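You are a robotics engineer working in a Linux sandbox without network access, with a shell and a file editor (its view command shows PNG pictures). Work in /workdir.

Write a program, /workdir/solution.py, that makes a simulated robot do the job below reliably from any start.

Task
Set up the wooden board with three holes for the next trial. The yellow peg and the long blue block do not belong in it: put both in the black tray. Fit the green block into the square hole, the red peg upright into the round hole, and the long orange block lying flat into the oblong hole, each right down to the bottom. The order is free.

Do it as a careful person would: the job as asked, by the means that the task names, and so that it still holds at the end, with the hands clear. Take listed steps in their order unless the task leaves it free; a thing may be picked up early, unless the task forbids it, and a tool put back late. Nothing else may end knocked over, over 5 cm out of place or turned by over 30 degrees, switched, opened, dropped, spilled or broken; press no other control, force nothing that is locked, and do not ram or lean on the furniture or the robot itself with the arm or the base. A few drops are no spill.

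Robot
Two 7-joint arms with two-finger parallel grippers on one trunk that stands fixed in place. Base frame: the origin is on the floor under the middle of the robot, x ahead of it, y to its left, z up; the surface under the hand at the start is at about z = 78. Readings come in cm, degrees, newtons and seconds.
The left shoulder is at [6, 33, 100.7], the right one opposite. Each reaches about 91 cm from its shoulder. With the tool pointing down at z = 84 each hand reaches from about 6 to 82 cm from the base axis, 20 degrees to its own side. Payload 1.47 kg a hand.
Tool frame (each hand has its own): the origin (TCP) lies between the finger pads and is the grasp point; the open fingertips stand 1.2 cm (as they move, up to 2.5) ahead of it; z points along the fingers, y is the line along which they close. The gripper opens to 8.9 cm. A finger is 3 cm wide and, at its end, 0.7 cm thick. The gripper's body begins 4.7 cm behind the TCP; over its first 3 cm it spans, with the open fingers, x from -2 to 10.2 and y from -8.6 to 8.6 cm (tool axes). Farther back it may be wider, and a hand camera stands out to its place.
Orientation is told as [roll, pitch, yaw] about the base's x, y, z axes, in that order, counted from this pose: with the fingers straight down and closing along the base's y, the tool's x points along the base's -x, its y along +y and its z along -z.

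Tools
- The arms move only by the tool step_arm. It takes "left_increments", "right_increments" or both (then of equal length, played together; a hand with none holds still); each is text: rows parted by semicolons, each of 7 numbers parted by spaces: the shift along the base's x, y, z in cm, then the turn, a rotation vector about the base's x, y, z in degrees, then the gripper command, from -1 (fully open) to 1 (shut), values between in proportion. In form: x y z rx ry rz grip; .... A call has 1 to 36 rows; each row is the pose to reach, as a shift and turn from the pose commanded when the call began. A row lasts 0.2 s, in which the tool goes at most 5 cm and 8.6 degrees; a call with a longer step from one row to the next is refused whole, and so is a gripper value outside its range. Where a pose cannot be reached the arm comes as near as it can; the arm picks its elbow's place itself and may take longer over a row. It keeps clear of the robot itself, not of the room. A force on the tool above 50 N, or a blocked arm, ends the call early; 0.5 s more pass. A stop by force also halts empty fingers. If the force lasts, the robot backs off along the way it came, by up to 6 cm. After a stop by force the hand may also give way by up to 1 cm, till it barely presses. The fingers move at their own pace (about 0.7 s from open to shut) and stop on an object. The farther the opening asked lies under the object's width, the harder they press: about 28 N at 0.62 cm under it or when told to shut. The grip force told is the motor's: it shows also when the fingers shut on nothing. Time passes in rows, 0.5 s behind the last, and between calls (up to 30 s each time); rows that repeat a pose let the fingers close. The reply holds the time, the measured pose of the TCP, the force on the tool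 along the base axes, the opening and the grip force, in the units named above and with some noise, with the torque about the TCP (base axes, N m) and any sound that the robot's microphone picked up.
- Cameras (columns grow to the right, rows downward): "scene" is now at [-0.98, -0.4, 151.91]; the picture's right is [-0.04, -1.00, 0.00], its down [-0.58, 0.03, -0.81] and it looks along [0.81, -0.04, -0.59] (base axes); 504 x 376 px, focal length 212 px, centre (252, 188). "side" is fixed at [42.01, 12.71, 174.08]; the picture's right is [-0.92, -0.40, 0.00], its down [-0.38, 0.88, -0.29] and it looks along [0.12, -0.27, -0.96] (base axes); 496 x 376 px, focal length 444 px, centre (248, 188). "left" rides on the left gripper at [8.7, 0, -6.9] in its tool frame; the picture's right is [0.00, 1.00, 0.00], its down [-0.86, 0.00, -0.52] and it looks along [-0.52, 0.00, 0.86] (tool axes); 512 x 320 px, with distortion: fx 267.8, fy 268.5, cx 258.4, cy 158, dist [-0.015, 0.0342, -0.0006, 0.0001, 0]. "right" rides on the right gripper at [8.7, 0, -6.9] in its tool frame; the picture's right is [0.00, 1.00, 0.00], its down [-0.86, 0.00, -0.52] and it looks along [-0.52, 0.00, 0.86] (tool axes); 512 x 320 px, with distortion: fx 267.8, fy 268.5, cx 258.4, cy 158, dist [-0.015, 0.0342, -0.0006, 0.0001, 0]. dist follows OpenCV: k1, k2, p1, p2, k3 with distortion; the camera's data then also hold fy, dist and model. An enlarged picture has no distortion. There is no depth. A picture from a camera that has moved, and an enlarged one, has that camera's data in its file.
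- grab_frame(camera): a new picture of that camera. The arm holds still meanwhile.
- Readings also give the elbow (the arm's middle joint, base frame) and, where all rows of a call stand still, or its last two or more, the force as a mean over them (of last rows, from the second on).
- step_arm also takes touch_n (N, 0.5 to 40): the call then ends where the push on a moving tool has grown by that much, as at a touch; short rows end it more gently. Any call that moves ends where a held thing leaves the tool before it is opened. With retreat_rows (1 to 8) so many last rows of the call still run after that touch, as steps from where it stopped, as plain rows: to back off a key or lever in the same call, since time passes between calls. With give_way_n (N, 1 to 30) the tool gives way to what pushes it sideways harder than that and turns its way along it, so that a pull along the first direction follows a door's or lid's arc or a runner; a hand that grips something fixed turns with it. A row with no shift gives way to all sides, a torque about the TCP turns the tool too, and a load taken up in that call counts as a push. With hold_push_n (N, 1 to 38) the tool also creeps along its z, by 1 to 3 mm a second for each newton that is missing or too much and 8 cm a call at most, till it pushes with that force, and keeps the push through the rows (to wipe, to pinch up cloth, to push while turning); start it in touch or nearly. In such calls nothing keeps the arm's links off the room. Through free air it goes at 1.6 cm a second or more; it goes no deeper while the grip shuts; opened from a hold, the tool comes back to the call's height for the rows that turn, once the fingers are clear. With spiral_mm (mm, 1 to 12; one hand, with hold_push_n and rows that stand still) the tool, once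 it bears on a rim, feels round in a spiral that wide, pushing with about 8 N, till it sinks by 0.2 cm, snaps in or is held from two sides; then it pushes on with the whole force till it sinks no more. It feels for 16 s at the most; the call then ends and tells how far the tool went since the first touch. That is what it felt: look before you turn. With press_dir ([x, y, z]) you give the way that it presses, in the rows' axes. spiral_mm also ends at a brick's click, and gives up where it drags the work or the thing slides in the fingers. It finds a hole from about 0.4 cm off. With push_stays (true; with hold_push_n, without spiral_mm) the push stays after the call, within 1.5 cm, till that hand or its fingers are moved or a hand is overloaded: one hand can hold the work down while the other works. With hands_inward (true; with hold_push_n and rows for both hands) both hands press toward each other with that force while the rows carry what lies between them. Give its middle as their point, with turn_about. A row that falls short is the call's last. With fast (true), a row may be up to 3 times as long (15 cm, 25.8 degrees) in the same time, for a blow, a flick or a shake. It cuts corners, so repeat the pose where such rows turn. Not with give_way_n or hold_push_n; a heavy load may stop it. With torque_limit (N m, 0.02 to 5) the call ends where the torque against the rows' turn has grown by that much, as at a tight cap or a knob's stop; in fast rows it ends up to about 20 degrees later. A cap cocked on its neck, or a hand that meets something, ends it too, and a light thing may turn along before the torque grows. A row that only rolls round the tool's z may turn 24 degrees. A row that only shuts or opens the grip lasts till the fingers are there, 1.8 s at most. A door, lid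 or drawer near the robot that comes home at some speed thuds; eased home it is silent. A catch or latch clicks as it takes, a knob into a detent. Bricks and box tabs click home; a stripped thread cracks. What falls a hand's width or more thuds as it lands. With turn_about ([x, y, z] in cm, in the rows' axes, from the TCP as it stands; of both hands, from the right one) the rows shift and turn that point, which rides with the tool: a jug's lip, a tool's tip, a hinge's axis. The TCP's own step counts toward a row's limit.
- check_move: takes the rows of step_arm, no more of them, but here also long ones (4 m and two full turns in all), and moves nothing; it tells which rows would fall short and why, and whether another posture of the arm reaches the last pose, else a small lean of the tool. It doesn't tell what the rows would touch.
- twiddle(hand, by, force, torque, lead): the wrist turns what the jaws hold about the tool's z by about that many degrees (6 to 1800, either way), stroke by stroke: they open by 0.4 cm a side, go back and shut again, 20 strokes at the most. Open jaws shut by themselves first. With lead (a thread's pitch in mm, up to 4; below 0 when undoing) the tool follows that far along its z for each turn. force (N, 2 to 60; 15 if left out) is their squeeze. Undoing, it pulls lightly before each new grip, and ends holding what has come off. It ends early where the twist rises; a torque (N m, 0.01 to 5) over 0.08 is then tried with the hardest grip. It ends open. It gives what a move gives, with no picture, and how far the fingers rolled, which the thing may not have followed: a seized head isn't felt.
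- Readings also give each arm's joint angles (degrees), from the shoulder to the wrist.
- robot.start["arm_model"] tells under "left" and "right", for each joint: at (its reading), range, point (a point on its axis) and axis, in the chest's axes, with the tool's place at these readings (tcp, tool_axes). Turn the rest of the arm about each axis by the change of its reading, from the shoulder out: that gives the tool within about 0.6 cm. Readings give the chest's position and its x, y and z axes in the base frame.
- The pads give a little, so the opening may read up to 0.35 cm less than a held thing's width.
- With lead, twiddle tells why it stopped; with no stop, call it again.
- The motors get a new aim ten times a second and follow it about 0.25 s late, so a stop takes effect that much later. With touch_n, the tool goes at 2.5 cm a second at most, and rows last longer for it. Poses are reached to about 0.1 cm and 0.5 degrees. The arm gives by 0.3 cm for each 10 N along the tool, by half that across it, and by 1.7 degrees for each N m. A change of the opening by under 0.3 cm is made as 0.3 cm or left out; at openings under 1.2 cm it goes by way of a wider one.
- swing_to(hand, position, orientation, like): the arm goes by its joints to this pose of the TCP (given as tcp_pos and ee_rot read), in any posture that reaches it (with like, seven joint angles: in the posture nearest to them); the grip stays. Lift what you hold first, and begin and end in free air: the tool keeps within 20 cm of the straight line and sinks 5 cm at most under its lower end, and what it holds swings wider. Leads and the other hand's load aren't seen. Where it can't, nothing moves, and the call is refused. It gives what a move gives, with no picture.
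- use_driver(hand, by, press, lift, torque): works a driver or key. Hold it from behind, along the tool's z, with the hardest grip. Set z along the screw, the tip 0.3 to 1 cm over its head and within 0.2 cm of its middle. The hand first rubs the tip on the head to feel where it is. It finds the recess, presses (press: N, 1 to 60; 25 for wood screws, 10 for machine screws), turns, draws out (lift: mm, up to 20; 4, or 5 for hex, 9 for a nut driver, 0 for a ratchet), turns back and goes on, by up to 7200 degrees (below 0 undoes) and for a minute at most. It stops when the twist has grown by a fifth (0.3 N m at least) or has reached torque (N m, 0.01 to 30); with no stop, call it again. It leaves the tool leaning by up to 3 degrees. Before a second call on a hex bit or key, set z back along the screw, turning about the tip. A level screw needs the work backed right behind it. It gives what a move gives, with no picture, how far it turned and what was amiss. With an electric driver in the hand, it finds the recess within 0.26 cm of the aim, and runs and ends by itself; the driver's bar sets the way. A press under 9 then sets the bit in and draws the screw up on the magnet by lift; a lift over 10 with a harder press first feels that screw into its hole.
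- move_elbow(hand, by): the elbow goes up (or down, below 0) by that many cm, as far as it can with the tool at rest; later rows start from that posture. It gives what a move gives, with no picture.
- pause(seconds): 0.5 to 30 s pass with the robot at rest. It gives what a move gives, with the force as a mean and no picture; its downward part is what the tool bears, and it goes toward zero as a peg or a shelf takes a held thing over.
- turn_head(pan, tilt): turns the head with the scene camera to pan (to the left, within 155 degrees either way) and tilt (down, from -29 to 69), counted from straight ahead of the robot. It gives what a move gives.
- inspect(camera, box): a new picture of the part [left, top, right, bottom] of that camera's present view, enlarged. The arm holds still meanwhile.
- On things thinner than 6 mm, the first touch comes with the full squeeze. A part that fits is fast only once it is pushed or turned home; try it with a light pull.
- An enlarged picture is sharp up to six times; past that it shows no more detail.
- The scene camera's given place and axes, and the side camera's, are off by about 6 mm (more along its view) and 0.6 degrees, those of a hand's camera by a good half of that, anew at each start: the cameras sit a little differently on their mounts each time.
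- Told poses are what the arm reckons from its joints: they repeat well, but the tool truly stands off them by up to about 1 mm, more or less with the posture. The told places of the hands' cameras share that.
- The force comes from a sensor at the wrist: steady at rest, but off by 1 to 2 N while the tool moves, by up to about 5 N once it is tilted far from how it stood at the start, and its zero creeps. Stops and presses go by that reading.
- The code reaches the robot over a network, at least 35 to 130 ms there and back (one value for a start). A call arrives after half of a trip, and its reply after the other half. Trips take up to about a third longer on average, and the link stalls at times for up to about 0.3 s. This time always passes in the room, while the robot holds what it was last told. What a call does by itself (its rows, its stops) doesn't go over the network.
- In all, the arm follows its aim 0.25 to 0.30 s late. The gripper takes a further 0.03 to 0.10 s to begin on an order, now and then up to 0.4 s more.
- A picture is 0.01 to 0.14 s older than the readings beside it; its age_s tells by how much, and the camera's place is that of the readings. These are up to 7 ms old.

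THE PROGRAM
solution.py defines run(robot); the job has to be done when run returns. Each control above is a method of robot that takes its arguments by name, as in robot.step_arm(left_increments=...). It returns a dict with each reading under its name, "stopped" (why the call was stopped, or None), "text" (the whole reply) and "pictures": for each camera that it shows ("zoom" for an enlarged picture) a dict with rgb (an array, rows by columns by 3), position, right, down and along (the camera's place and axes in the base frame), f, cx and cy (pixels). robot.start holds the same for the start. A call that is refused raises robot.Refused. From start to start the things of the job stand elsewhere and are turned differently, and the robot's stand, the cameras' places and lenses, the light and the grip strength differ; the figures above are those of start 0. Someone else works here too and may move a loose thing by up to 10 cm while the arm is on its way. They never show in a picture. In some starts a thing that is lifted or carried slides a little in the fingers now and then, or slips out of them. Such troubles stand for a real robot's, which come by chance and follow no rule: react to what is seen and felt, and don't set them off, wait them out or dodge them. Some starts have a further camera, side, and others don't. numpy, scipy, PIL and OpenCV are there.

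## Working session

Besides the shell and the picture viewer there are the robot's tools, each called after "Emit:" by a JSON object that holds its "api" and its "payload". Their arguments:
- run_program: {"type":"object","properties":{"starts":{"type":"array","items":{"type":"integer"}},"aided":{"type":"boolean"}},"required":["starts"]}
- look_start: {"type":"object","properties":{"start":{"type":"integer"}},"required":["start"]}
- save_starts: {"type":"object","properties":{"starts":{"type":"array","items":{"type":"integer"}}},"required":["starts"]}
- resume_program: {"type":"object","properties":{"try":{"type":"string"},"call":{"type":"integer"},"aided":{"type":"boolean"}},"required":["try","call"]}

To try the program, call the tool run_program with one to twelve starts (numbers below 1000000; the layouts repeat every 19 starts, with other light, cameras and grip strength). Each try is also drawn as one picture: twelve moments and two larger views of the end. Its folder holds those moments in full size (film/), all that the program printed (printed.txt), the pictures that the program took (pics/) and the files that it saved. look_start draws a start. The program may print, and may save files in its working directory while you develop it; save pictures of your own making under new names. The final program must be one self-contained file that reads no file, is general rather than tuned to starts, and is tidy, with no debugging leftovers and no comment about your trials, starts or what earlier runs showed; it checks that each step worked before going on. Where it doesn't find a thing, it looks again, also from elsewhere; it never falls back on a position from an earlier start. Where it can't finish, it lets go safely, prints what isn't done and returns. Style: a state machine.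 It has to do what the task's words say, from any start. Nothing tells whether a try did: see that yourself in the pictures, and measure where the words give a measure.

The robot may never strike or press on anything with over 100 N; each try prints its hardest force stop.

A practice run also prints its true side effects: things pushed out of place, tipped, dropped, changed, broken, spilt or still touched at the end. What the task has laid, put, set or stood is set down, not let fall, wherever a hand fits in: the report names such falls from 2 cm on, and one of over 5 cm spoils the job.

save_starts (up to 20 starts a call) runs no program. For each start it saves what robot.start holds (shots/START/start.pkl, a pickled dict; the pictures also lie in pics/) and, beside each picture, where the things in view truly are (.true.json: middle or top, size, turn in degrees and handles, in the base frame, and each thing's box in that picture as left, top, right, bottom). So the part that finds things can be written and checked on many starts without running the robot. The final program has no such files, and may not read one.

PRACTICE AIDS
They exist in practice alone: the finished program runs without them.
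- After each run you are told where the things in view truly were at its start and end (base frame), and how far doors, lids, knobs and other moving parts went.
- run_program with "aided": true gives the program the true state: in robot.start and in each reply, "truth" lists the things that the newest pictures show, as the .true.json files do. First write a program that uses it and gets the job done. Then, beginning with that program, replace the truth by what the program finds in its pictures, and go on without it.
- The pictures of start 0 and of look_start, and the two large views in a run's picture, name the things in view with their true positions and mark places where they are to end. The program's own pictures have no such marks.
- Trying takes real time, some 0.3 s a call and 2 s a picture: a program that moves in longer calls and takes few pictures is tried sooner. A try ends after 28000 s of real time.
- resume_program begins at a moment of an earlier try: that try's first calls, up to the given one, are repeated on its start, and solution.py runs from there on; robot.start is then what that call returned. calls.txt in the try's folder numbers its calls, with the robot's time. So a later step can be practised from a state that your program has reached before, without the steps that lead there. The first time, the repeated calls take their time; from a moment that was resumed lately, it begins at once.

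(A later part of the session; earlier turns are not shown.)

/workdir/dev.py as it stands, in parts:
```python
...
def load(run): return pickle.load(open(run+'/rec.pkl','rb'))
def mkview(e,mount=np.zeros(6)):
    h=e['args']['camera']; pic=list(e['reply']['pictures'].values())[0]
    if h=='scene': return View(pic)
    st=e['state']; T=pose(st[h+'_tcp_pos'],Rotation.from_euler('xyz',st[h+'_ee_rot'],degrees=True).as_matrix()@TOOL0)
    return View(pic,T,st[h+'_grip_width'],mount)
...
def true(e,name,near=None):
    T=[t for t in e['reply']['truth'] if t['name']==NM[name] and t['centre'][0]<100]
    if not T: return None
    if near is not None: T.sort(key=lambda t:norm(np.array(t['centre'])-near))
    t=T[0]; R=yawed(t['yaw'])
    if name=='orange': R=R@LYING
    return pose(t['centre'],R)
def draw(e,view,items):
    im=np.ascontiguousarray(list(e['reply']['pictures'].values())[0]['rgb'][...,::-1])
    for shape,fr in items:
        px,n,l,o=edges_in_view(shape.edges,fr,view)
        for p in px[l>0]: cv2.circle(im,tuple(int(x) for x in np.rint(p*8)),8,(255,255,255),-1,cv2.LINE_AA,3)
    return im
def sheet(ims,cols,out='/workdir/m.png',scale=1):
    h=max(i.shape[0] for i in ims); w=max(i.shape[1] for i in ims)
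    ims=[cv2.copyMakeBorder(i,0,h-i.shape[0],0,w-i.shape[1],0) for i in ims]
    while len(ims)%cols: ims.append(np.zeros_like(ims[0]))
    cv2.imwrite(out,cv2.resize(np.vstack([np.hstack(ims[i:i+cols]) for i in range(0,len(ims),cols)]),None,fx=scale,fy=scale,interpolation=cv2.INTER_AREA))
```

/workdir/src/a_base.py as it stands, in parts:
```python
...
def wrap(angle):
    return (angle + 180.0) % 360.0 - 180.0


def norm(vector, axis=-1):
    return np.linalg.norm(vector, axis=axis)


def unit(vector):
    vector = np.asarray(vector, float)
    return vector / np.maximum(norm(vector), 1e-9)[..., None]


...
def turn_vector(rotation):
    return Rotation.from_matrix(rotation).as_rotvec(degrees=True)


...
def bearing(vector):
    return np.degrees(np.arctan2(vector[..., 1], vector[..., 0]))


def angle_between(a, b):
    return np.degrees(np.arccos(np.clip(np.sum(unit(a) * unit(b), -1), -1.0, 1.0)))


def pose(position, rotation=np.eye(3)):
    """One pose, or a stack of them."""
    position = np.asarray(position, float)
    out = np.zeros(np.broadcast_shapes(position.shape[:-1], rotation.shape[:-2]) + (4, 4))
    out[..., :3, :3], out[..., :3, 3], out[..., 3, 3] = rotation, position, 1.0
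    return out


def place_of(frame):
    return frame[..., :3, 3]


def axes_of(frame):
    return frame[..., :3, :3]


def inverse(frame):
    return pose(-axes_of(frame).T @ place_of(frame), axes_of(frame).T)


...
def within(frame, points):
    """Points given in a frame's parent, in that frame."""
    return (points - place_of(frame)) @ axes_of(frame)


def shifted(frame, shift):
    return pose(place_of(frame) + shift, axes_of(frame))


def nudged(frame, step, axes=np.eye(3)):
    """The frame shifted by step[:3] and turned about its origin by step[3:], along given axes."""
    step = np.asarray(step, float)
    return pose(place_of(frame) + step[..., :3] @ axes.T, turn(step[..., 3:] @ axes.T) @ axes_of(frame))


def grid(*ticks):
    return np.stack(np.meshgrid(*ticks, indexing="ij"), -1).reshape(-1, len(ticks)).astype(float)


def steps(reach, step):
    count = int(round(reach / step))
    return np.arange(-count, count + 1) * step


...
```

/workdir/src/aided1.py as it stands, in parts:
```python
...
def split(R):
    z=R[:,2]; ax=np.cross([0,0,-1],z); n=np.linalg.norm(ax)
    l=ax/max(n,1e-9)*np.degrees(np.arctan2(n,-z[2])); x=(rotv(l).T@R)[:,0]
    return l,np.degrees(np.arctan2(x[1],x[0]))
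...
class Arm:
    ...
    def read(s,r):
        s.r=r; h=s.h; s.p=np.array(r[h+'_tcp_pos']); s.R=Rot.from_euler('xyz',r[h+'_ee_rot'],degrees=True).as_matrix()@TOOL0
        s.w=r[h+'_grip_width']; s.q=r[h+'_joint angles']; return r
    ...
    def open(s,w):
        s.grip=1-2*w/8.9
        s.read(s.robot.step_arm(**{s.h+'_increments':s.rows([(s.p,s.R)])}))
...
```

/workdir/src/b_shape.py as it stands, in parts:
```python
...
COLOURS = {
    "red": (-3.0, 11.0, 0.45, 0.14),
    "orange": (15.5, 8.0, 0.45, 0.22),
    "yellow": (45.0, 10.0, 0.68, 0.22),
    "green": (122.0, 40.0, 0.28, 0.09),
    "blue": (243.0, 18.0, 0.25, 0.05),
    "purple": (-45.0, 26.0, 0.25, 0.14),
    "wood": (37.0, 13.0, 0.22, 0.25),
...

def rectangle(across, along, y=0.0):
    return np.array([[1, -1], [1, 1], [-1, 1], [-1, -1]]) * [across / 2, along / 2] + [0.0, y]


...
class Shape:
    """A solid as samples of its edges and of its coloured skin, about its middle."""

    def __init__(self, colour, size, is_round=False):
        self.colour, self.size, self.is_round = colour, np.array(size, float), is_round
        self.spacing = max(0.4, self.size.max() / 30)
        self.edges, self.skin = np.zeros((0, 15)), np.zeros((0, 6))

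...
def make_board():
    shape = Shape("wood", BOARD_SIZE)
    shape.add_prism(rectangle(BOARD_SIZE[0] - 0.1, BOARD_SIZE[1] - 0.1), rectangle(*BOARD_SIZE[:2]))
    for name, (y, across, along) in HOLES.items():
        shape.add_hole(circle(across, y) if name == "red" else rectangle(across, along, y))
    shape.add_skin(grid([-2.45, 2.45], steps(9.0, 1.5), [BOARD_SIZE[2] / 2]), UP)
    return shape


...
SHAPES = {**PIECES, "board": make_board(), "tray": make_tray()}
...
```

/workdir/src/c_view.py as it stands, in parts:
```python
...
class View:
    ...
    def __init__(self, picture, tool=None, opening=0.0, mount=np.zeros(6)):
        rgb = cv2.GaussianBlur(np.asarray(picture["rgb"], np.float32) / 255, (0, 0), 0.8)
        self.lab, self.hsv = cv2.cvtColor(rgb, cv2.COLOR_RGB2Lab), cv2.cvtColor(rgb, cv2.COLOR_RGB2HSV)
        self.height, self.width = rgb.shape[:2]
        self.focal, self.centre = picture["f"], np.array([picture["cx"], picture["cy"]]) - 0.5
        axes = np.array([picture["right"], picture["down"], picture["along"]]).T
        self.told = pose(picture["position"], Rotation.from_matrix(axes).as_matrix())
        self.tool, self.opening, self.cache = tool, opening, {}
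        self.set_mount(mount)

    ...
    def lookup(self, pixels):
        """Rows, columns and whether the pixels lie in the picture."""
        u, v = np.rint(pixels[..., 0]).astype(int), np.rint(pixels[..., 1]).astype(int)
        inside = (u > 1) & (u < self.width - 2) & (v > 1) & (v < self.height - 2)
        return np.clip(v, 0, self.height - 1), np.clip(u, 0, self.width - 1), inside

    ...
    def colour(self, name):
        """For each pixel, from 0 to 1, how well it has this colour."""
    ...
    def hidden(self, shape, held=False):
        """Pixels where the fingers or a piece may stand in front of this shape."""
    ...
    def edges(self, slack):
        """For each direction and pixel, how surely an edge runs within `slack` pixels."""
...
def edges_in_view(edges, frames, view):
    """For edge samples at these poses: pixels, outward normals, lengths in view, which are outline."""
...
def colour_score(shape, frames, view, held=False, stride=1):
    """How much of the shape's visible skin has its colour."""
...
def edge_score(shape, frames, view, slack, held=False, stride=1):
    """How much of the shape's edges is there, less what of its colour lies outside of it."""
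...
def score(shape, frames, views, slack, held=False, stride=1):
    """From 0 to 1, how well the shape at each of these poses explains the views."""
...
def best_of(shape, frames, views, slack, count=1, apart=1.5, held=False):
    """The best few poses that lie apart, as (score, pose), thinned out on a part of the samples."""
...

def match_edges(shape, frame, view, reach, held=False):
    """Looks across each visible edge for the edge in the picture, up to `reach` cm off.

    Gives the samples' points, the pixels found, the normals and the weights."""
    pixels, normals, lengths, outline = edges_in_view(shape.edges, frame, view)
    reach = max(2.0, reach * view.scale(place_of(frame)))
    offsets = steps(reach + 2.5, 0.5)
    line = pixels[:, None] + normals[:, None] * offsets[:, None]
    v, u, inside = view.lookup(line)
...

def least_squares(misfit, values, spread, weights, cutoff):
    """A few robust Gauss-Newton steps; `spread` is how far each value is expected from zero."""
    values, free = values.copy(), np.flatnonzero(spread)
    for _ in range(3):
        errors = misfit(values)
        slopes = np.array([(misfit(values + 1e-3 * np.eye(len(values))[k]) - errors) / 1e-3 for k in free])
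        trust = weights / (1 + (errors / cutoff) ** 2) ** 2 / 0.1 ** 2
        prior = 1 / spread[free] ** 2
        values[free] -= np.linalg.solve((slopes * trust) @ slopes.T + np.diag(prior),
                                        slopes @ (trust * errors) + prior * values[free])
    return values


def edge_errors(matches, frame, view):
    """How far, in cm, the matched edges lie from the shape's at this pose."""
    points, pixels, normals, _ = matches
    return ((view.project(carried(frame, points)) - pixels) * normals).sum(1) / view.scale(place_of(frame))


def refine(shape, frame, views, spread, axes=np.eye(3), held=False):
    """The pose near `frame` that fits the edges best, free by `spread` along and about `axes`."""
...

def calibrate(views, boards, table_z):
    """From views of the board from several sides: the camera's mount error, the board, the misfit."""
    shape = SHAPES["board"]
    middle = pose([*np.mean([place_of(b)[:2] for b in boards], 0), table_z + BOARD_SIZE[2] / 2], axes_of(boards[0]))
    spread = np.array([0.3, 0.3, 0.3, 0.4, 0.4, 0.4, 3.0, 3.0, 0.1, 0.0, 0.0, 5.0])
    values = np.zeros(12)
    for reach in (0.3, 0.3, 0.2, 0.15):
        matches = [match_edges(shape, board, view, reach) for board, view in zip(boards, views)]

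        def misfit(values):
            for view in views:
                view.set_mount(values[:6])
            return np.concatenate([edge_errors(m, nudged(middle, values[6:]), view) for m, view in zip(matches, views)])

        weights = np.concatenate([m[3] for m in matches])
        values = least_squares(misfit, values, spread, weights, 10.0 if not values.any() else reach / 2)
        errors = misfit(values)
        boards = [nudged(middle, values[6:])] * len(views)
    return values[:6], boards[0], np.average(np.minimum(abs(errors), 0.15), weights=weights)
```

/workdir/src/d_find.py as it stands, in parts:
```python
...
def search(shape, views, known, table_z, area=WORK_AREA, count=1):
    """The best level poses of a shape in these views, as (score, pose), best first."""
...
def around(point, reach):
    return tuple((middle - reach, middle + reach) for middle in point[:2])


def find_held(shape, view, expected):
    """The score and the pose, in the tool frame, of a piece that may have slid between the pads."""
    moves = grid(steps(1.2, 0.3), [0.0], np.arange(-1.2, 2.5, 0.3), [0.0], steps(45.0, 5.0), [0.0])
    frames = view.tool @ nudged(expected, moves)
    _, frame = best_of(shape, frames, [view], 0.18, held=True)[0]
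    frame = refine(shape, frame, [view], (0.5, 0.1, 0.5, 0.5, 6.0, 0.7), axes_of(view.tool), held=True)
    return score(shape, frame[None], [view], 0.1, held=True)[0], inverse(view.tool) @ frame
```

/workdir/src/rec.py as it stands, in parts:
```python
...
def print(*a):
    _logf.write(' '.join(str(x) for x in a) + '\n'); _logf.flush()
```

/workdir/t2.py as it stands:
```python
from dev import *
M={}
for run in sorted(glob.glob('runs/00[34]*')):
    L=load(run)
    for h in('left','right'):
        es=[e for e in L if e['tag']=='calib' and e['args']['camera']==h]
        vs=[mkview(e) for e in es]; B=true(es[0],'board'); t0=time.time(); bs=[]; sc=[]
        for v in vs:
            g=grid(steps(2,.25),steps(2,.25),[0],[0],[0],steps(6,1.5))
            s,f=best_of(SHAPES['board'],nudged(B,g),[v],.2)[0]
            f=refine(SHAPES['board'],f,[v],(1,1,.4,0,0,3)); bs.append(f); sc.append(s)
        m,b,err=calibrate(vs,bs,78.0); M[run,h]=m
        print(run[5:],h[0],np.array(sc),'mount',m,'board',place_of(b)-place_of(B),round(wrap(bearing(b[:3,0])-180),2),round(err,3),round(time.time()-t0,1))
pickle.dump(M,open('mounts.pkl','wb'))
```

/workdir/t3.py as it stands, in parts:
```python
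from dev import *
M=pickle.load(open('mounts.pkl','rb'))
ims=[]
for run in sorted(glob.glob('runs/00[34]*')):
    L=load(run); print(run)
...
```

```bash
cd /workdir; cat > t4.py <<'E'
from dev import *
M=pickle.load(open('mounts.pkl','rb'))
ims=[]
for run in sorted(glob.glob('runs/00[34]*')):
    L=load(run); out=[]
    for e in L:
        t=e['tag'].split(); h=e['args']['camera']
        if t[0] not in('pre','held'): continue
        v=mkview(e,M[run,h]); name=t[1]; sh=SHAPES[name]
        if t[0]=='pre':
            T=true(e,name,place_of(v.tool)+v.tool[:3,2]*10)
            f=refine(sh,T,[v],(0.5,.5,0,0,0,0 if sh.is_round else 5))
            exp=inverse(shifted(v.tool,v.tool[:3,2]*8))@f
            if run[-1]=='7': print(name,colour_score(sh,f[None],v),edge_score(sh,f[None],v,.1))
            if run[-1]=='7' and name in('red','blue','green'): ims.append(draw(e,v,[(sh,f)]))
        elif v.opening>2:
            s,g=find_held(sh,v,exp); f=v.tool@g
            out.append(f'{name[0]} {s:.2f} {place_of(g)-place_of(exp)} {turn_vector(axes_of(g)@axes_of(exp).T)[1]:4.1f}')
            if run[-1]=='7' and name in('red','blue','orange'): ims.append(draw(e,v,[(sh,f)]))
    print(' | '.join(out))
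sheet(ims[:12],3)
E
python3 t4.py
```

```text
y 0.61 [-0.25  0.04  0.17]  2.3 | b 0.77 [-0.06 -0.04  0.09]  0.7 | o 0.63 [0.15 0.04 0.38] -26.3 | g 0.85 [-0.15 -0.02  0.08]  1.0 | r 0.63 [-0.08 -0.07 -0.04]  1.3
y 0.60 [-0.8  -0.02  0.52] 10.7 | b 0.73 [-0.24  0.05  0.13]  0.2 | o 0.82 [-0.06  0.09  0.14]  0.5 | g 0.83 [-0.08  0.16  0.14]  1.2 | r 0.68 [-0.19 -0.08  0.13]  1.1
b 0.61 [ 0.7  -0.02  0.99] -31.4 | o 0.78 [-0.21  0.    0.13] -0.1 | g 0.86 [-0.16 -0.03  0.12] -0.7 | r 0.63 [-0.3  -0.07  0.24]  1.9
y 0.65 [-0.22 -0.11  0.27]  1.2 | b 0.41 [-0.5  -0.01 -0.48] 24.3 | o 0.75 [-0.12 -0.04 -0.03] -0.7 | g 0.74 [ 0.63 -0.02 -0.62] -11.3 | r 0.54 [-0.92 -0.16 -0.19] -14.8
y 0.58 [-0.08 -0.07  0.04]  0.6 | b 0.78 [-0.14  0.06  0.07] -0.1 | o 0.83 [ 0.01  0.15 -0.16]  0.5 | g 0.85 [-0.1  -0.    0.03]  1.1 | r 0.64 [-0.04 -0.04  0.16]  1.0
yellow [0.95] [0.69]
blue [0.81] [0.87]
orange [0.98] [0.95]
green [1.] [0.94]
red [0.62] [0.91]
y 0.56 [-0.48 -0.    0.32]  5.1 | b 0.75 [-0.13 -0.01  0.01] -0.5 | o 0.79 [-0.11  0.08  0.03] -0.3 | g 0.86 [-0.24 -0.12  0.3 ]  0.5 | r 0.54 [-0.06 -0.13  0.13] -0.9
y 0.57 [-0.53  0.    0.32]  5.6 | b 0.86 [-0.17  0.01  0.15] -0.6 | o 0.63 [-0.04 -0.01  0.33] -19.0 | g 0.86 [-0.06 -0.03 -0.04]  0.6 | r 0.55 [-0.21  0.    0.25]  0.9
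```

View /workdir/m.png

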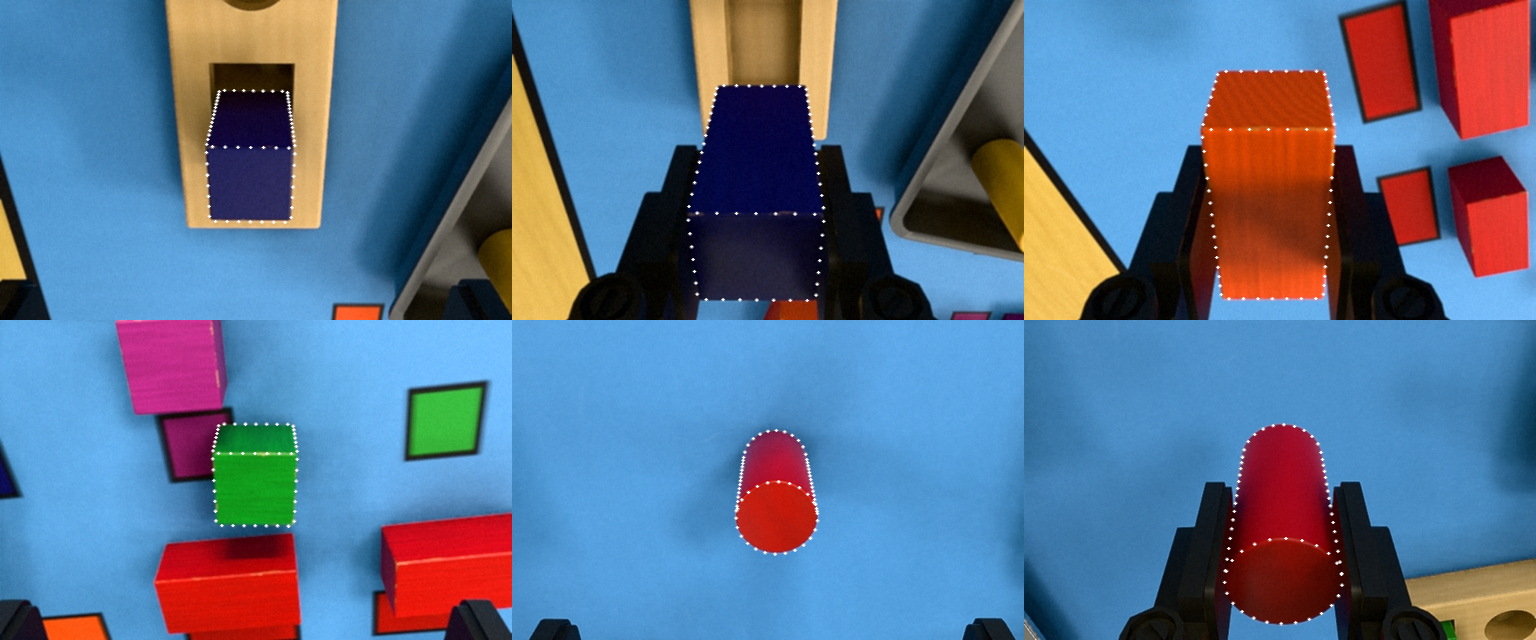

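```bash
cd /workdir; cat > t5.py <<'E'
from dev import *
M=pickle.load(open('mounts.pkl','rb'))
from collections import defaultdict
D=defaultdict(list)
for run in sorted(glob.glob('runs/00[34]*')):
    L=load(run)
    for e in L:
        t=e['tag'].split(); h=e['args']['camera']
        if t[0] not in('pre','find','calib'): continue
        v=mkview(e,M[run,h]); name=t[1] if len(t)>1 else 'board'; sh=SHAPES[name]
        T=true(e,name,place_of(v.tool)+v.tool[:3,2]*(10 if t[0]=='pre' else 18))
        if T is None: continue
        f=refine(sh,T,[v],(0.5,.5,0,0,0,0 if sh.is_round else 5))
        m=match_edges(sh,f,v,.15); err=-edge_errors(m,f,v)
        idx=[np.argmin(norm(sh.edges[:,:3]-p)) for p in m[0]]; E=sh.edges[idx]
        sight=within(f,place_of(v.camera))-E[:,:3]; mm=unit(np.cross(sight,E[:,3:6])); mm*=np.sign((mm*(E[:,6:9]+E[:,9:12])).sum(1))[:,None]
        a,b=(mm*E[:,6:9]).sum(1),(mm*E[:,9:12]).sum(1); out=(a>0)&(b>0)
        for k in range(len(E)):
            if m[3][k]>.3 and abs(err[k])<.15:
                kind='rim' if E[k,14] else 'smooth' if E[k,13] else ('top' if E[k,8]>.5 else 'foot' if E[k,8]<-.5 else 'side') if out[k] else None
                if kind: D[name,kind,t[0]].append((min(a[k],b[k]),err[k]))
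for k in sorted(D):
    d=np.array(D[k]); s=''
    for lo,hi in((-1,.15),(.15,.35),(.35,.55),(.55,1)):
        u=(d[:,0]>lo)&(d[:,0]<=hi)
        s+=f'  {np.median(d[u,1]):6.3f}({u.sum():4d})' if u.sum()>8 else '      -       '
    print(f'{str(k):32s}',s)
E
python3 t5.py
```

```text
('blue', 'foot', 'find')           -0.006(  41)  -0.062(  37)      -             -       
('blue', 'foot', 'pre')                -         -0.020(  49)      -             -       
('blue', 'side', 'find')           -0.006(  12)  -0.004(  73)  -0.001(  14)   0.008(  96)
('blue', 'side', 'pre')                -         -0.024( 208)      -             -       
('blue', 'top', 'find')                -         -0.029(  68)  -0.040(  19)      -       
('blue', 'top', 'pre')             -0.018(  98)      -             -         -0.054(  49)
('board', 'foot', 'calib')         -0.015( 671)  -0.026( 377)  -0.019( 150)      -       
('board', 'rim', 'calib')           0.016(1430)   0.013( 419)   0.033( 224)      -       
('board', 'side', 'calib')          0.007(  81)  -0.010( 114)   0.001(  33)  -0.003(  14)
('board', 'top', 'calib')           0.040(1043)  -0.007( 413)  -0.012( 831)  -0.003( 349)
('green', 'foot', 'find')          -0.019(  42)  -0.026(  28)      -             -       
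('green', 'foot', 'pre')               -         -0.027(  35)      -             -       
('green', 'side', 'find')          -0.012(  21)      -         -0.044(  49)      -       
('green', 'side', 'pre')               -         -0.019(  77)      -             -       
('green', 'top', 'find')           -0.008(  70)  -0.029(  49)      -             -       
('green', 'top', 'pre')            -0.005( 112)      -         -0.028(  35)      -       
('orange', 'foot', 'find')         -0.011(  35)  -0.030(  35)  -0.018(  14)  -0.031(  14)
('orange', 'foot', 'pre')              -         -0.022(  84)      -         -0.042(  21)
('orange', 'side', 'find')         -0.016(  44)  -0.029( 149)  -0.042(  15)      -       
('orange', 'side', 'pre')          -0.005( 210)      -             -             -       
('orange', 'top', 'find')          -0.011(  28)  -0.030(  40)  -0.039(  21)      -       
('orange', 'top', 'pre')               -         -0.021(  63)      -         -0.033(  28)
('red', 'foot', 'find')            -0.019(  40)   0.010(  29)      -             -       
('red', 'foot', 'pre')             -0.016(  30)  -0.023(  45)      -             -       
('red', 'smooth', 'find')              -             -             -         -0.034( 210)
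('red', 'smooth', 'pre')               -             -             -         -0.020( 210)
('red', 'top', 'find')             -0.053(  37)  -0.099(  34)      -             -       
('red', 'top', 'pre')              -0.020(  16)  -0.028(  27)  -0.061(  37)  -0.047(  13)
('yellow', 'foot', 'find')         -0.006(  32)  -0.055(  32)      -             -       
('yellow', 'foot', 'pre')           0.005(  14)  -0.026(  18)      -             -       
('yellow', 'smooth', 'find')           -             -             -          0.012( 210)
('yellow', 'smooth', 'pre')            -             -             -          0.011( 209)
('yellow', 'top', 'find')          -0.003(  25)  -0.002(  40)   0.005(  25)      -       
('yellow', 'top', 'pre')            0.006(  15)  -0.000(  27)  -0.003(  43)   0.000(  13)
```

```bash
cd /workdir; for mode in "rgb*100" "rgb**2.2*130" "rgb**1.5*110"; do echo $mode; sed "s|^from dev import \*|from dev import *\n_i=View.__init__\ndef init(s,pic,*a):\n    _i(s,pic,*a); rgb=np.asarray(pic['rgb'],np.float32)/255; s.lab=cv2.GaussianBlur($mode,(0,0),.8)\nView.__init__=init|" t5.py > t5b.py; python3 t5b.py | grep -E "smooth|'top', 'pre'|rim|board', 'top"; done
```

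```text
rgb*100
('blue', 'top', 'pre')             -0.015(  98)      -             -         -0.047(  49)
('board', 'rim', 'calib')           0.011(1432)   0.011( 422)   0.029( 223)      -       
('board', 'top', 'calib')           0.038(1036)   0.004( 418)  -0.002( 831)   0.006( 344)
('green', 'top', 'pre')            -0.012( 112)      -         -0.023(  35)      -       
('orange', 'top', 'pre')               -         -0.019(  63)      -         -0.022(  28)
('red', 'smooth', 'find')              -             -             -         -0.021( 210)
('red', 'smooth', 'pre')               -             -             -         -0.010( 210)
('red', 'top', 'pre')              -0.012(  16)  -0.013(  27)  -0.029(  37)  -0.031(  13)
('yellow', 'smooth', 'find')           -             -             -          0.006( 209)
('yellow', 'smooth', 'pre')            -             -             -          0.010( 210)
('yellow', 'top', 'pre')            0.006(  15)   0.000(  27)  -0.005(  43)   0.001(  13)
rgb**2.2*130
('blue', 'top', 'pre')             -0.004(  98)      -             -         -0.016(  42)
('board', 'rim', 'calib')          -0.002(1434)   0.001( 421)   0.019( 227)      -       
('board', 'top', 'calib')           0.016(1049)  -0.006( 418)  -0.021( 831)  -0.004( 340)
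('green', 'top', 'pre')             0.007( 112)      -         -0.007(  35)      -       
('orange', 'top', 'pre')               -         -0.022(  63)      -         -0.032(  28)
('red', 'smooth', 'find')              -             -             -         -0.024( 209)
('red', 'smooth', 'pre')               -             -             -         -0.007( 210)
('red', 'top', 'pre')              -0.001(  16)  -0.010(  27)  -0.015(  37)  -0.013(  13)
('yellow', 'smooth', 'find')           -             -             -         -0.011( 208)
('yellow', 'smooth', 'pre')            -             -             -          0.009( 208)
('yellow', 'top', 'pre')           -0.012(  15)  -0.026(  27)  -0.006(  43)  -0.001(  13)
rgb**1.5*110
('blue', 'top', 'pre')             -0.011(  98)      -             -         -0.030(  42)
('board', 'rim', 'calib')           0.006(1437)   0.006( 420)   0.024( 225)      -       
('board', 'top', 'calib')           0.028(1048)   0.000( 418)  -0.013( 833)   0.002( 343)
('green', 'top', 'pre')            -0.004( 112)      -         -0.015(  35)      -       
('orange', 'top', 'pre')               -         -0.019(  63)      -         -0.025(  28)
('red', 'smooth', 'find')              -             -             -         -0.018( 210)
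('red', 'smooth', 'pre')               -             -             -         -0.009( 210)
('red', 'top', 'pre')              -0.003(  16)  -0.012(  27)  -0.023(  37)  -0.022(  13)
('yellow', 'smooth', 'find')           -             -             -         -0.002( 209)
('yellow', 'smooth', 'pre')            -             -             -          0.010( 210)
('yellow', 'top', 'pre')           -0.007(  15)  -0.011(  27)  -0.005(  43)   0.002(  13)
```

```bash
cd /workdir/src && python3 - <<'E'
s=open('c_view.py').read()
s=s.replace('''        rgb = cv2.GaussianBlur(np.asarray(picture["rgb"], np.float32) / 255, (0, 0), 0.8)
''','''        rgb = np.asarray(picture["rgb"], np.float32) / 255
        self.light = cv2.GaussianBlur(rgb ** 2.2, (0, 0), 0.7)
        rgb = cv2.GaussianBlur(rgb, (0, 0), 0.8)
''')
a=s.index('def match_edges'); b=s.index('def least_squares')
s=s[:a]+'''def profiles(image, pixels, normals, offsets, breadth):
    """The image's channels along each normal, averaged over a few pixels to both sides."""
    line = pixels[:, None] + normals[:, None] * offsets[:, None]
    side = (normals[:, ::-1] * [1, -1] * breadth[:, None])[:, None]
    spots = np.moveaxis((line + np.multiply.outer(np.linspace(-1, 1, 5), side))[..., ::-1], -1, 0)
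    return np.stack([map_coordinates(plane, spots, order=1, mode="nearest").mean(0)
                     for plane in np.moveaxis(np.atleast_3d(image), -1, 0)], -1)


def outline_points(shape, frame, view, outline):
    """The edge samples, drawn in where a chamfer takes the corner off the outline."""
    edges = shape.edges
    out = unit(np.cross(within(frame, place_of(view.camera)) - edges[:, :3], edges[:, 3:6]))
    out *= np.sign((out * (edges[:, 6:9] + edges[:, 9:12])).sum(1))[:, None]
    share = np.minimum((out * edges[:, 6:9]).sum(1), (out * edges[:, 9:12]).sum(1))
    return edges[:, :3] - out * (shape.chamfer * share * outline * (edges[:, 13] == 0))[:, None]


def match_edges(shape, frame, view, reach, held=False):
    """Looks across each visible edge for the edge in the picture, up to `reach` cm off.

    Gives the samples' points, the pixels found, the normals and the weights."""
    pixels, normals, lengths, outline = edges_in_view(shape.edges, frame, view)
    points, scale = outline_points(shape, frame, view, outline), view.scale(place_of(frame))
    reach = max(2.0, reach * scale)
    offsets = steps(reach + 3.0, 0.5)
    v, u, inside = view.lookup(pixels[:, None] + normals[:, None] * offsets[:, None])
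    blocked = ~inside | view.hidden(shape, held)[v, u]
    use = (lengths > 0) & ~blocked[:, abs(offsets) <= 1].any(1)
    points, pixels, normals, blocked, outline = (a[use] for a in (points, pixels, normals, blocked, outline))
    rim = shape.edges[use, 14:] > 0
    breadth = np.clip(lengths[use] * 0.45, 1.0, 6.0)
    lab, light, match = (profiles(image, pixels, normals, offsets, breadth)
                         for image in (view.lab, view.light, view.colour(shape.colour)))

    change = (lab[:, 7:-3] - lab[:, 3:-7]) / 2
    strength = np.where(rim, np.maximum(-change[..., 0], 0.0), norm(change))
    inner, outer = match[:, :-10, 0], match[:, 10:, 0]
    likely = np.where(outline[:, None], (0.2 + inner) * (1.2 - outer), 0.2 + inner * np.maximum(outer, rim))
    merit = np.sqrt(strength) * likely * np.exp(-0.7 * (offsets[5:-5] / reach) ** 2) * ~blocked[:, 5:-5]
    merit = merit[:, 1:-1] * (strength[:, 1:-1] > strength[:, :-2]) * (strength[:, 1:-1] >= strength[:, 2:])
    rows, best = np.arange(len(points)), merit.argmax(1) + 1

    window = best[:, None] + 5 + np.arange(-4, 5)
    rise = light[rows[:, None], window + 1] - light[rows[:, None], window - 1]
    share = np.maximum((rise * rise.sum(1, keepdims=True)).sum(-1), 0.0) ** 1.5 + 1e-12
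    offset = (share * offsets[window]).sum(1) / share.sum(1)
    clear = strength[rows, best] ** 2
    weights = (merit.max(1) > 0) * clear / (clear + np.where(outline, 2.0, 1.2) ** 2)
    return points, pixels + normals * offset[:, None], normals, weights


'''+s[b:]
s=s.replace('''def calibrate(''','''def agreement(shape, frame, views, held=False):
    """From 0 to 1, which part of the edges in view lies right on an edge of the picture."""
    parts = []
    for view in views:
        matches = match_edges(shape, frame, view, 0.15, held)
        slack = max(0.03, 0.8 / view.scale(place_of(frame))) if held else max(0.07, 1.0 / view.scale(place_of(frame)))
        parts.append(matches[3] * np.exp(-0.5 * (edge_errors(matches, frame, view) / slack) ** 2))
    return np.concatenate(parts).sum() / max(len(np.concatenate(parts)), 20)


def calibrate(''')
open('c_view.py','w').write(s)
s=open('b_shape.py').read()
s=s.replace('''size, is_round=False):
        self.colour, self.size, self.is_round = colour, np.array(size, float), is_round''','''size, is_round=False, chamfer=0.03):
        self.colour, self.size, self.is_round, self.chamfer = colour, np.array(size, float), is_round, chamfer''')
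s=s.replace('Shape("wood", BOARD_SIZE)','Shape("wood", BOARD_SIZE, chamfer=0.13)').replace("rectangle(BOARD_SIZE[0] - 0.1, BOARD_SIZE[1] - 0.1), rectangle","rectangle")
s=s.replace('"red": (-3.0, 11.0,','"red": (-8.0, 16.0,').replace('"purple": (-45.0, 26.0,','"purple": (-48.0, 24.0,').replace('0.25, 0.05)','0.25, 0.03)').replace('45.0, 10.0, 0.68','46.0, 11.0, 0.68')
open('b_shape.py','w').write(s)
s=open('d_find.py').read()
s=s[:s.index('def find_held')]+'''def find_held(shape, view, expected):
    """The score and the pose, in the tool frame, of a piece that may have slid between the pads."""
    def fitted(frame, spread):
        frame = refine(shape, frame, [view], spread, axes_of(view.tool), held=True)
        return agreement(shape, frame, [view], held=True), frame

    quality, best = fitted(view.tool @ expected, (0.01, 0.1, 0.01, 0.3, 0.1, 0.7))
    quality += 0.1
    for pitch in steps(40.0, 8.0):
        moves = grid(steps(1.2, 0.3), [0.0], np.arange(-1.2, 2.5, 0.3), [0.0], [pitch], [0.0])
        _, frame = best_of(shape, view.tool @ nudged(expected, moves), [view], 0.15, held=True)[0]
        merit, frame = fitted(frame, (0.5, 0.1, 0.5, 0.3, 5.0, 0.7))
        merit -= angle_between(frame[:3, 2], (view.tool @ expected)[:3, 2]) / 500
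        if merit > quality:
            quality, best = merit, frame
    return score(shape, best[None], [view], 0.1, held=True)[0], inverse(view.tool) @ best
'''
open('d_find.py','w').write(s)
E
cd ..; python3 t2.py | cut -c1-14,36-; cat > t4.py <<'E'
from dev import *
M=pickle.load(open('mounts.pkl','rb'))
ims=[]
for run in sorted(glob.glob('runs/00[34]*')):
    L=load(run); print(run)
    for e in L:
        t=e['tag'].split(); h=e['args']['camera']
        if t[0] not in('pre','held','over'): continue
        v=mkview(e,M[run,h]); name=t[1]; sh=SHAPES[name]
        if name not in HOLES: continue
        if t[0]=='pre':
            T=true(e,name,place_of(v.tool)+v.tool[:3,2]*10)
            f=refine(sh,T,[v],(0.5,.5,0,0,0,0 if sh.is_round else 5))
            exp=inverse(shifted(v.tool,v.tool[:3,2]*8))@f; out=[]
        elif v.opening>2:
            f0=refine(sh,v.tool@exp,[v],(0.01, 0.1, 0.01, 0.3, 0.1, 0.7),axes_of(v.tool),True)
            f1=refine(sh,v.tool@exp,[v],(0.5, 0.1, 0.5, 0.3, 5, 0.7),axes_of(v.tool),True); g1=inverse(v.tool)@f1
            s,g=find_held(sh,v,exp); f=v.tool@g
            out.append(f'{name[0]} tight {agreement(sh,f0,[v],True):.2f} free {agreement(sh,f1,[v],True):.2f} {(place_of(g1)-place_of(exp))[::2]} {turn_vector(axes_of(g1)@axes_of(exp).T)[1]:4.1f} => {s:.2f} {(place_of(g)-place_of(exp))[::2]} {turn_vector(axes_of(g)@axes_of(exp).T)[1]:4.1f}')
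            if t[0]=='over': print('  ',' | '.join(out))
E
python3 t4.py
```

```text
003_start0 l [mount [-0.22  0.09  0.6   0.22 -0.45 -0.02] board [0.09 0.1  0.11] 0.46 0.031 1.7
003_start0 r [mount [ 0.03  0.44  0.04  0.44 -0.04  0.05] board [-0.05  0.05  0.03] -0.0 0.028 1.6
004_start1 l [mount [ 0.13 -0.02 -0.32  0.45 -0.05  0.03] board [0.05 0.02 0.04] -0.13 0.024 1.6
004_start1 r [mount [-0.21  0.03 -0.27  0.43  0.01  0.2 ] board [-0.09  0.02  0.05] -0.01 0.021 1.6
004_start10 l  mount [-0.08 -0.07 -0.19  0.12 -0.08 -0.1 ] board [0.11 0.07 0.01] 0.03 0.02 1.6
004_start10 r  mount [-0.17  0.43 -0.32  0.32 -0.44 -0.13] board [-0.02 -0.03  0.04] -0.24 0.031 1.6
004_start18 l  mount [ 0.02  0.19 -0.33 -0.03 -0.07 -0.07] board [-0.01 -0.12 -0.  ] -0.19 0.03 1.6
004_start18 r  mount [0.11 0.09 0.09 0.26 0.2  0.1 ] board [ 0.12 -0.08 -0.04] 0.04 0.028 1.6
004_start3 l [mount [ 0.12  0.1  -0.07  0.21  0.02  0.08] board [ 0.03 -0.09 -0.02] -0.21 0.033 1.6
004_start3 r [mount [-0.24  0.41 -0.22  0.16 -0.12  0.03] board [-0.03  0.11  0.05] -0.44 0.026 1.6
004_start7 l [mount [ 0.08  0.05 -0.44  0.43  0.02  0.14] board [-0.01  0.04 -0.  ] -0.33 0.027 1.6
004_start7 r [mount [ 0.26  0.46  0.3   0.21  0.02 -0.05] board [-0.03  0.06 -0.02] 0.21 0.022 1.6
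004_start8 l [mount [ 0.06 -0.07 -0.71  0.25 -0.03  0.05] board [ 0.02 -0.07 -0.  ] -0.15 0.034 1.6
004_start8 r [mount [-0.23  0.26  0.65  0.19 -0.21 -0.01] board [0.05 0.06 0.09] 0.15 0.031 1.6
runs/003_start0
   o tight 0.40 free 0.74 [-0.08 -0.03] -0.6 => 0.71 [-0.08 -0.03] -0.6 | o tight 0.72 free 0.82 [-0.04 -0.01] -0.3 => 0.84 [-0. -0.]  0.0
   g tight 0.37 free 0.76 [-0.09 -0.06]  1.3 => 0.86 [-0.11 -0.04]  1.3 | g tight 0.61 free 0.83 [-0.09  0.01]  1.2 => 0.91 [-0.11  0.03]  1.2
   r tight 0.36 free 0.58 [ 0.05 -0.26]  0.2 => 0.65 [ 0.   -0.23]  1.1 | r tight 0.33 free 0.65 [-0.03 -0.22]  1.1 => 0.70 [-0.04 -0.22]  1.1
runs/004_start1
   o tight 0.65 free 0.76 [-0.05  0.08] -0.6 => 0.82 [-0.05  0.08] -0.6 | o tight 0.27 free 0.84 [0.   0.43] -0.1 => 0.84 [-0.01  0.45] -0.1
   g tight 0.67 free 0.75 [-0.04  0.02]  1.2 => 0.84 [-0.  0.] -0.0 | g tight 0.64 free 0.84 [0.02 0.05] -0.7 => 0.88 [0.02 0.05] -0.7
   r tight 0.36 free 0.63 [-0.1  -0.04]  1.1 => 0.70 [-0.11 -0.02]  1.1 | r tight 0.48 free 0.64 [-0.12  0.03]  1.3 => 0.74 [-0.14  0.05]  1.4
runs/004_start10
   o tight 0.24 free 0.75 [-0.23  0.04]  0.4 => 0.78 [-0.25  0.09] -1.0 | o tight 0.29 free 0.79 [-0.19  0.51] -0.2 => 0.82 [-0.21  0.53] -0.4
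   g tight 0.19 free 0.68 [-0.17  0.02]  1.3 => 0.85 [-0.1  -0.05] -0.9 | g tight 0.49 free 0.65 [-0.13  0.09] -0.7 => 0.91 [-0.24  0.26] -0.6
   r tight 0.41 free 0.68 [-0.12  0.02]  1.0 => 0.67 [-0.14  0.03]  1.1 | r tight 0.39 free 0.71 [-0.15  0.02]  1.2 => 0.74 [-0.16  0.03]  1.2
runs/004_start18
   o tight 0.40 free 0.78 [-0.1  -0.12] -0.5 => 0.75 [-0.09 -0.12] -0.5 | o tight 0.48 free 0.83 [-0.16 -0.1 ] -0.6 => 0.81 [-0.15 -0.1 ] -0.6
   g tight 0.25 free 0.76 [ 0.15 -0.04] -0.1 => 0.81 [ 0.15 -0.04] -0.1 | g tight 0.32 free 0.78 [ 0.16 -0.05] -0.2 => 0.90 [ 0.16 -0.06] -0.5
   r tight 0.27 free 0.67 [-0.09 -0.26]  0.5 => 0.78 [-0.16 -0.18]  0.9 | r tight 0.26 free 0.68 [-0.12 -0.14]  0.2 => 0.74 [-0.13 -0.13]  0.1
runs/004_start3
   o tight 0.46 free 0.78 [ 0.01 -0.14] -0.1 => 0.83 [ 0.01 -0.15] -0.1 | o tight 0.55 free 0.83 [-0.03 -0.11] -0.0 => 0.78 [-0.02 -0.12]  0.0
   g tight 0.46 free 0.80 [-0.11  0.01]  1.2 => 0.85 [-0.11  0.01]  1.2 | g tight 0.81 free 0.84 [ 0.02 -0.03] -0.7 => 0.86 [0. 0.] -0.0
   r tight 0.36 free 0.62 [-0.02  0.12]  1.1 => 0.69 [-0.05  0.15]  1.2 | r tight 0.56 free 0.69 [-0.03  0.09]  1.1 => 0.63 [-0.06  0.12]  1.3
runs/004_start7
   o tight 0.41 free 0.77 [-0.1  -0.06] -0.2 => 0.80 [-0.11 -0.05] -0.3 | o tight 0.35 free 0.81 [-0.08  0.29] -0.0 => 0.78 [-0.08  0.29] -0.1
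   g tight 0.49 free 0.81 [-0.22  0.19]  0.6 => 0.85 [-0.24  0.21]  0.6 | g tight 0.42 free 0.85 [-0.21  0.18]  0.7 => 0.87 [-0.23  0.19]  0.7
   r tight 0.51 free 0.66 [-0.08 -0.  ]  0.5 => 0.68 [-0.09  0.02]  0.6 | r tight 0.32 free 0.66 [-0.18  0.02]  0.6 => 0.74 [-0.22  0.06]  0.7
runs/004_start8
   o tight 0.47 free 0.76 [-0.06 -0.12] -1.5 => 0.79 [-0.07 -0.11] -1.6 | o tight 0.59 free 0.76 [-0.05 -0.08] -0.8 => 0.76 [-0.05 -0.07] -1.3
   g tight 0.46 free 0.75 [-0.03 -0.12]  0.7 => 0.86 [-0.02 -0.13]  0.7 | g tight 0.72 free 0.80 [-0.03  0.  ]  0.7 => 0.87 [-0. -0.]  0.0
   r tight 0.54 free 0.65 [-0.11  0.05]  0.5 => 0.58 [-0. -0.] -0.0 | r tight 0.58 free 0.68 [-0.12  0.08]  0.7 => 0.58 [-0. -0.]  0.0
```

```bash
cd /workdir; cat > t6.py <<'E'
from dev import *
M=pickle.load(open('mounts.pkl','rb'))
ims=[]
for run in sorted(glob.glob(sys.argv[1])):
    L=load(run); print(run)
    es=L[:3]; vs=[mkview(e) for e in es]; known={}
    for name in['board','tray','yellow','blue','orange','green','red']:
        t0=time.time()
        r=sorted([(s,f,k) for k,v in enumerate(vs) for s,f in search(SHAPES[name],[v],known,78.,count=2)],key=lambda x:-x[0])
        s,f,k=r[0]; known[name]=f
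        T=[true(e,name,place_of(f)) for e in es]; T=[t for t in T if t is not None]
        T=min(T,key=lambda t:norm(place_of(t)-place_of(f))) if T else pose([0,0,0])
        r2=[x for x in r if norm(place_of(x[1])-place_of(f))>3 or (name=='board' and x[1][:3,0]@f[:3,0]<0)]
        print(f'  {name:7s} {s:.2f} {place_of(f)-place_of(T)} {wrap(bearing(f[:3,0])-bearing(T[:3,0])):4.0f} next',f'{r2[0][0]:.2f} {place_of(r2[0][1]).round()}' if r2 else '',f'{time.time()-t0:.1f}s')
    for e in L:
        if e['tag']=='tray' and true(e,'tray') is not None:
            v=mkview(e,M[run,e['args']['camera']]); T=true(e,'tray'); s,f=search(SHAPES['tray'],[v],{},78.,around(place_of(T),8))[0]
            print(f'  hand tray {s:.2f} {place_of(f)-place_of(T)} {wrap(bearing(f[:3,0])-bearing(T[:3,0])):4.0f}'); 
            if len(ims)<6 and run[-1] in '78': ims.append(draw(e,v,[(SHAPES['tray'],f)]))
    if run[-1] in '78': ims.append(draw(es[1],vs[1],[(SHAPES[n],f) for n,f in known.items()]))
sheet(ims[:6],3)
E
python3 t6.py 'runs/00[34]*'
```

```text
runs/003_start0
  board   0.79 [52.47  0.69 79.3 ]  179 next 0.49 [52. -1. 79.] 7.4s
  tray    0.67 [66.87 -4.76 79.6 ]    8 next 0.58 [98. 19. 80.] 4.2s
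  yellow  0.50 [-1.26  0.1   0.  ] -180 next 0.24 [56.  8. 80.] 3.6s
  blue    0.53 [ 2.01  1.03 -0.8 ]  180 next 0.49 [53. -4. 84.] 1.6s
  orange  0.78 [-1.09  0.65  0.  ]  180 next 0.27 [ 71. -49.  80.] 0.7s
  green   0.50 [-0.64  0.93  0.  ]   91 next 0.11 [ 78. -43.  80.] 0.2s
  red     0.64 [-0.85  0.67  0.  ] -139 next 0.46 [ 63. -29.  80.] 1.7s
  hand tray 0.50 [-0.45 -0.34  0.  ] -178
  hand tray 0.48 [-0.51 -0.31  0.  ] -179
runs/004_start1
  board   0.78 [50.41  6.19 79.3 ] -180 next 0.48 [50.  4. 79.] 7.5s
  tray    0.81 [67.57 17.6  79.6 ]   20 next 0.05 [51.  5. 80.] 3.5s
  yellow  0.51 [0.47 0.05 0.  ] -180 next 0.29 [54. 14. 80.] 5.6s
  blue    0.50 [ 0.32 -0.25  0.  ]  179 next 0.37 [54.  1. 80.] 1.5s
  orange  0.61 [ 0.44 -0.23  0.  ]    0 next  0.7s
  green   0.39 [ 0.16 -0.48  0.  ]    2 next 0.00 [51. 58. 80.] 0.2s
  red     0.70 [ 2.4  0.7 -1.5] -142 next 0.40 [ 61. -34.  80.] 2.1s
  hand tray 0.48 [-0.3  -0.01  0.  ]   -4
  hand tray 0.45 [-0.33  0.03  0.  ]   -4
runs/004_start10
  board   0.77 [ 55.63 -10.03  79.3 ] -179 next 0.48 [81. 41. 79.] 10.4s
  tray    0.79 [75.58 -2.15 79.6 ]  146 next 0.39 [67. 43. 80.] 3.9s
  yellow  0.50 [0.57 1.05 0.  ] -180 next 0.42 [58. -4. 80.] 6.7s
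  blue    0.34 [ 2.75  0.3  -2.3 ]  -95 next 0.27 [ 56. -16.  84.] 1.2s
  orange  0.65 [0.76 1.12 0.  ] -178 next 0.34 [ 97. -61.  80.] 0.5s
  green   0.68 [1.1  0.88 0.  ]    4 next 0.00 [ 76. -37.  80.] 0.3s
  red     0.67 [ 2.    1.78 -1.5 ]   75 next 0.41 [ 66. -51.  80.] 1.1s
  hand tray 0.55 [-0.27 -0.12  0.  ]    0
  hand tray 0.54 [-0.3  -0.14  0.  ]    0
runs/004_start18
  board   0.77 [61.02  8.97 79.3 ] -180 next 0.49 [61.  7. 79.] 11.4s
  tray    0.76 [74.9  12.52 79.6 ]   89 next 0.15 [ 26. -21.  80.] 3.1s
  yellow  0.49 [ 3.27  0.87 -2.3 ]  -80 next 0.48 [61. 16. 82.] 4.4s
  blue    0.46 [0.77 0.39 0.3 ]  -89 next 0.45 [63.  4. 80.] 1.2s
  orange  0.75 [1.39 0.28 0.  ] -179 next 0.22 [ 81. -43.  80.] 0.6s
  green   0.49 [ 1.49 -0.09  0.  ]  -88 next 0.00 [61. 54. 80.] 0.1s
  red     0.63 [ 4.01  1.82 -1.5 ]    2 next 0.62 [82. 32. 81.] 1.9s
  hand tray 0.50 [-0.2   0.05  0.  ] -180
  hand tray 0.50 [-0.2   0.09  0.  ] -180
runs/004_start3
  board   0.63 [53.99 10.36 79.3 ] -180 next 0.49 [90. 50. 79.] 10.1s
  tray    0.82 [70.06 18.65 79.6 ]  107 next 0.24 [ 28. -19.  80.] 3.9s
  yellow  0.45 [-0.62  0.09  0.  ] -180 next 0.32 [50.  3. 80.] 5.7s
  blue    0.37 [-0.67  0.26  0.  ] -177 next 0.31 [57.  5. 80.] 1.4s
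  orange  0.83 [-0.6  0.4  0. ] -179 next 0.16 [56. -5. 81.] 0.5s
  green   0.73 [-0.76  0.96  0.  ]   -2 next 0.00 [65. 58. 80.] 0.2s
  red     0.59 [ 0.7   0.75 -1.5 ]  110 next 0.52 [ 64. -30.  80.] 1.3s
  hand tray 0.51 [-0.28  0.08  0.  ]    1
  hand tray 0.44 [-0.44  0.    0.  ]    0
runs/004_start7
  board   0.78 [53.19  4.53 79.3 ] -180 next 0.49 [53.  3. 79.] 6.8s
  tray    0.75 [67.54 -4.95 79.6 ]   75 next 0.37 [97. 23. 80.] 3.3s
  yellow  0.49 [-0.4  -0.42  0.  ] -180 next 0.47 [55. 11. 80.] 2.5s
  blue    0.50 [-2.01 -0.4   1.8 ]  178 next 0.48 [54. -0. 82.] 1.5s
  orange  0.84 [-0.59 -0.23  0.  ]    0 next 0.23 [ 72. -45.  80.] 0.6s
  green   0.43 [ 0.23 -0.72  0.  ]    1 next 0.00 [50. 52. 80.] 0.1s
  red     0.72 [ 2.14 -0.29 -1.5 ] -132 next 0.47 [ 64. -26.  80.] 1.9s
  hand tray 0.52 [ 0.25 -0.27  0.  ] -180
  hand tray 0.46 [ 0.28 -0.23  0.  ] -179
runs/004_start8
  board   0.68 [40.05  9.89 79.3 ] -179 next 0.53 [81. 50. 79.] 8.6s
  tray    0.84 [62.56  4.15 79.6 ]   98 next 0.25 [65.  1. 80.] 2.2s
  yellow  0.54 [-0.11 -0.21  0.  ] -180 next 0.31 [36.  3. 80.] 3.1s
  blue    0.49 [-0.44 -0.33  0.  ] -176 next 0.31 [43.  5. 80.] 1.7s
  orange  0.80 [ 0.25 -0.    0.  ]    0 next 0.17 [41. -7. 81.] 0.7s
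  green   0.76 [0.54 0.23 0.  ] -178 next 0.00 [55. 58. 80.] 0.1s
  red     0.63 [ 1.38  0.82 -1.5 ]   58 next 0.44 [ 51. -20.  80.] 1.3s
  hand tray 0.55 [-0.22  0.12  0.  ]   -1
  hand tray 0.47 [-0.23  0.15  0.  ]   -1
```

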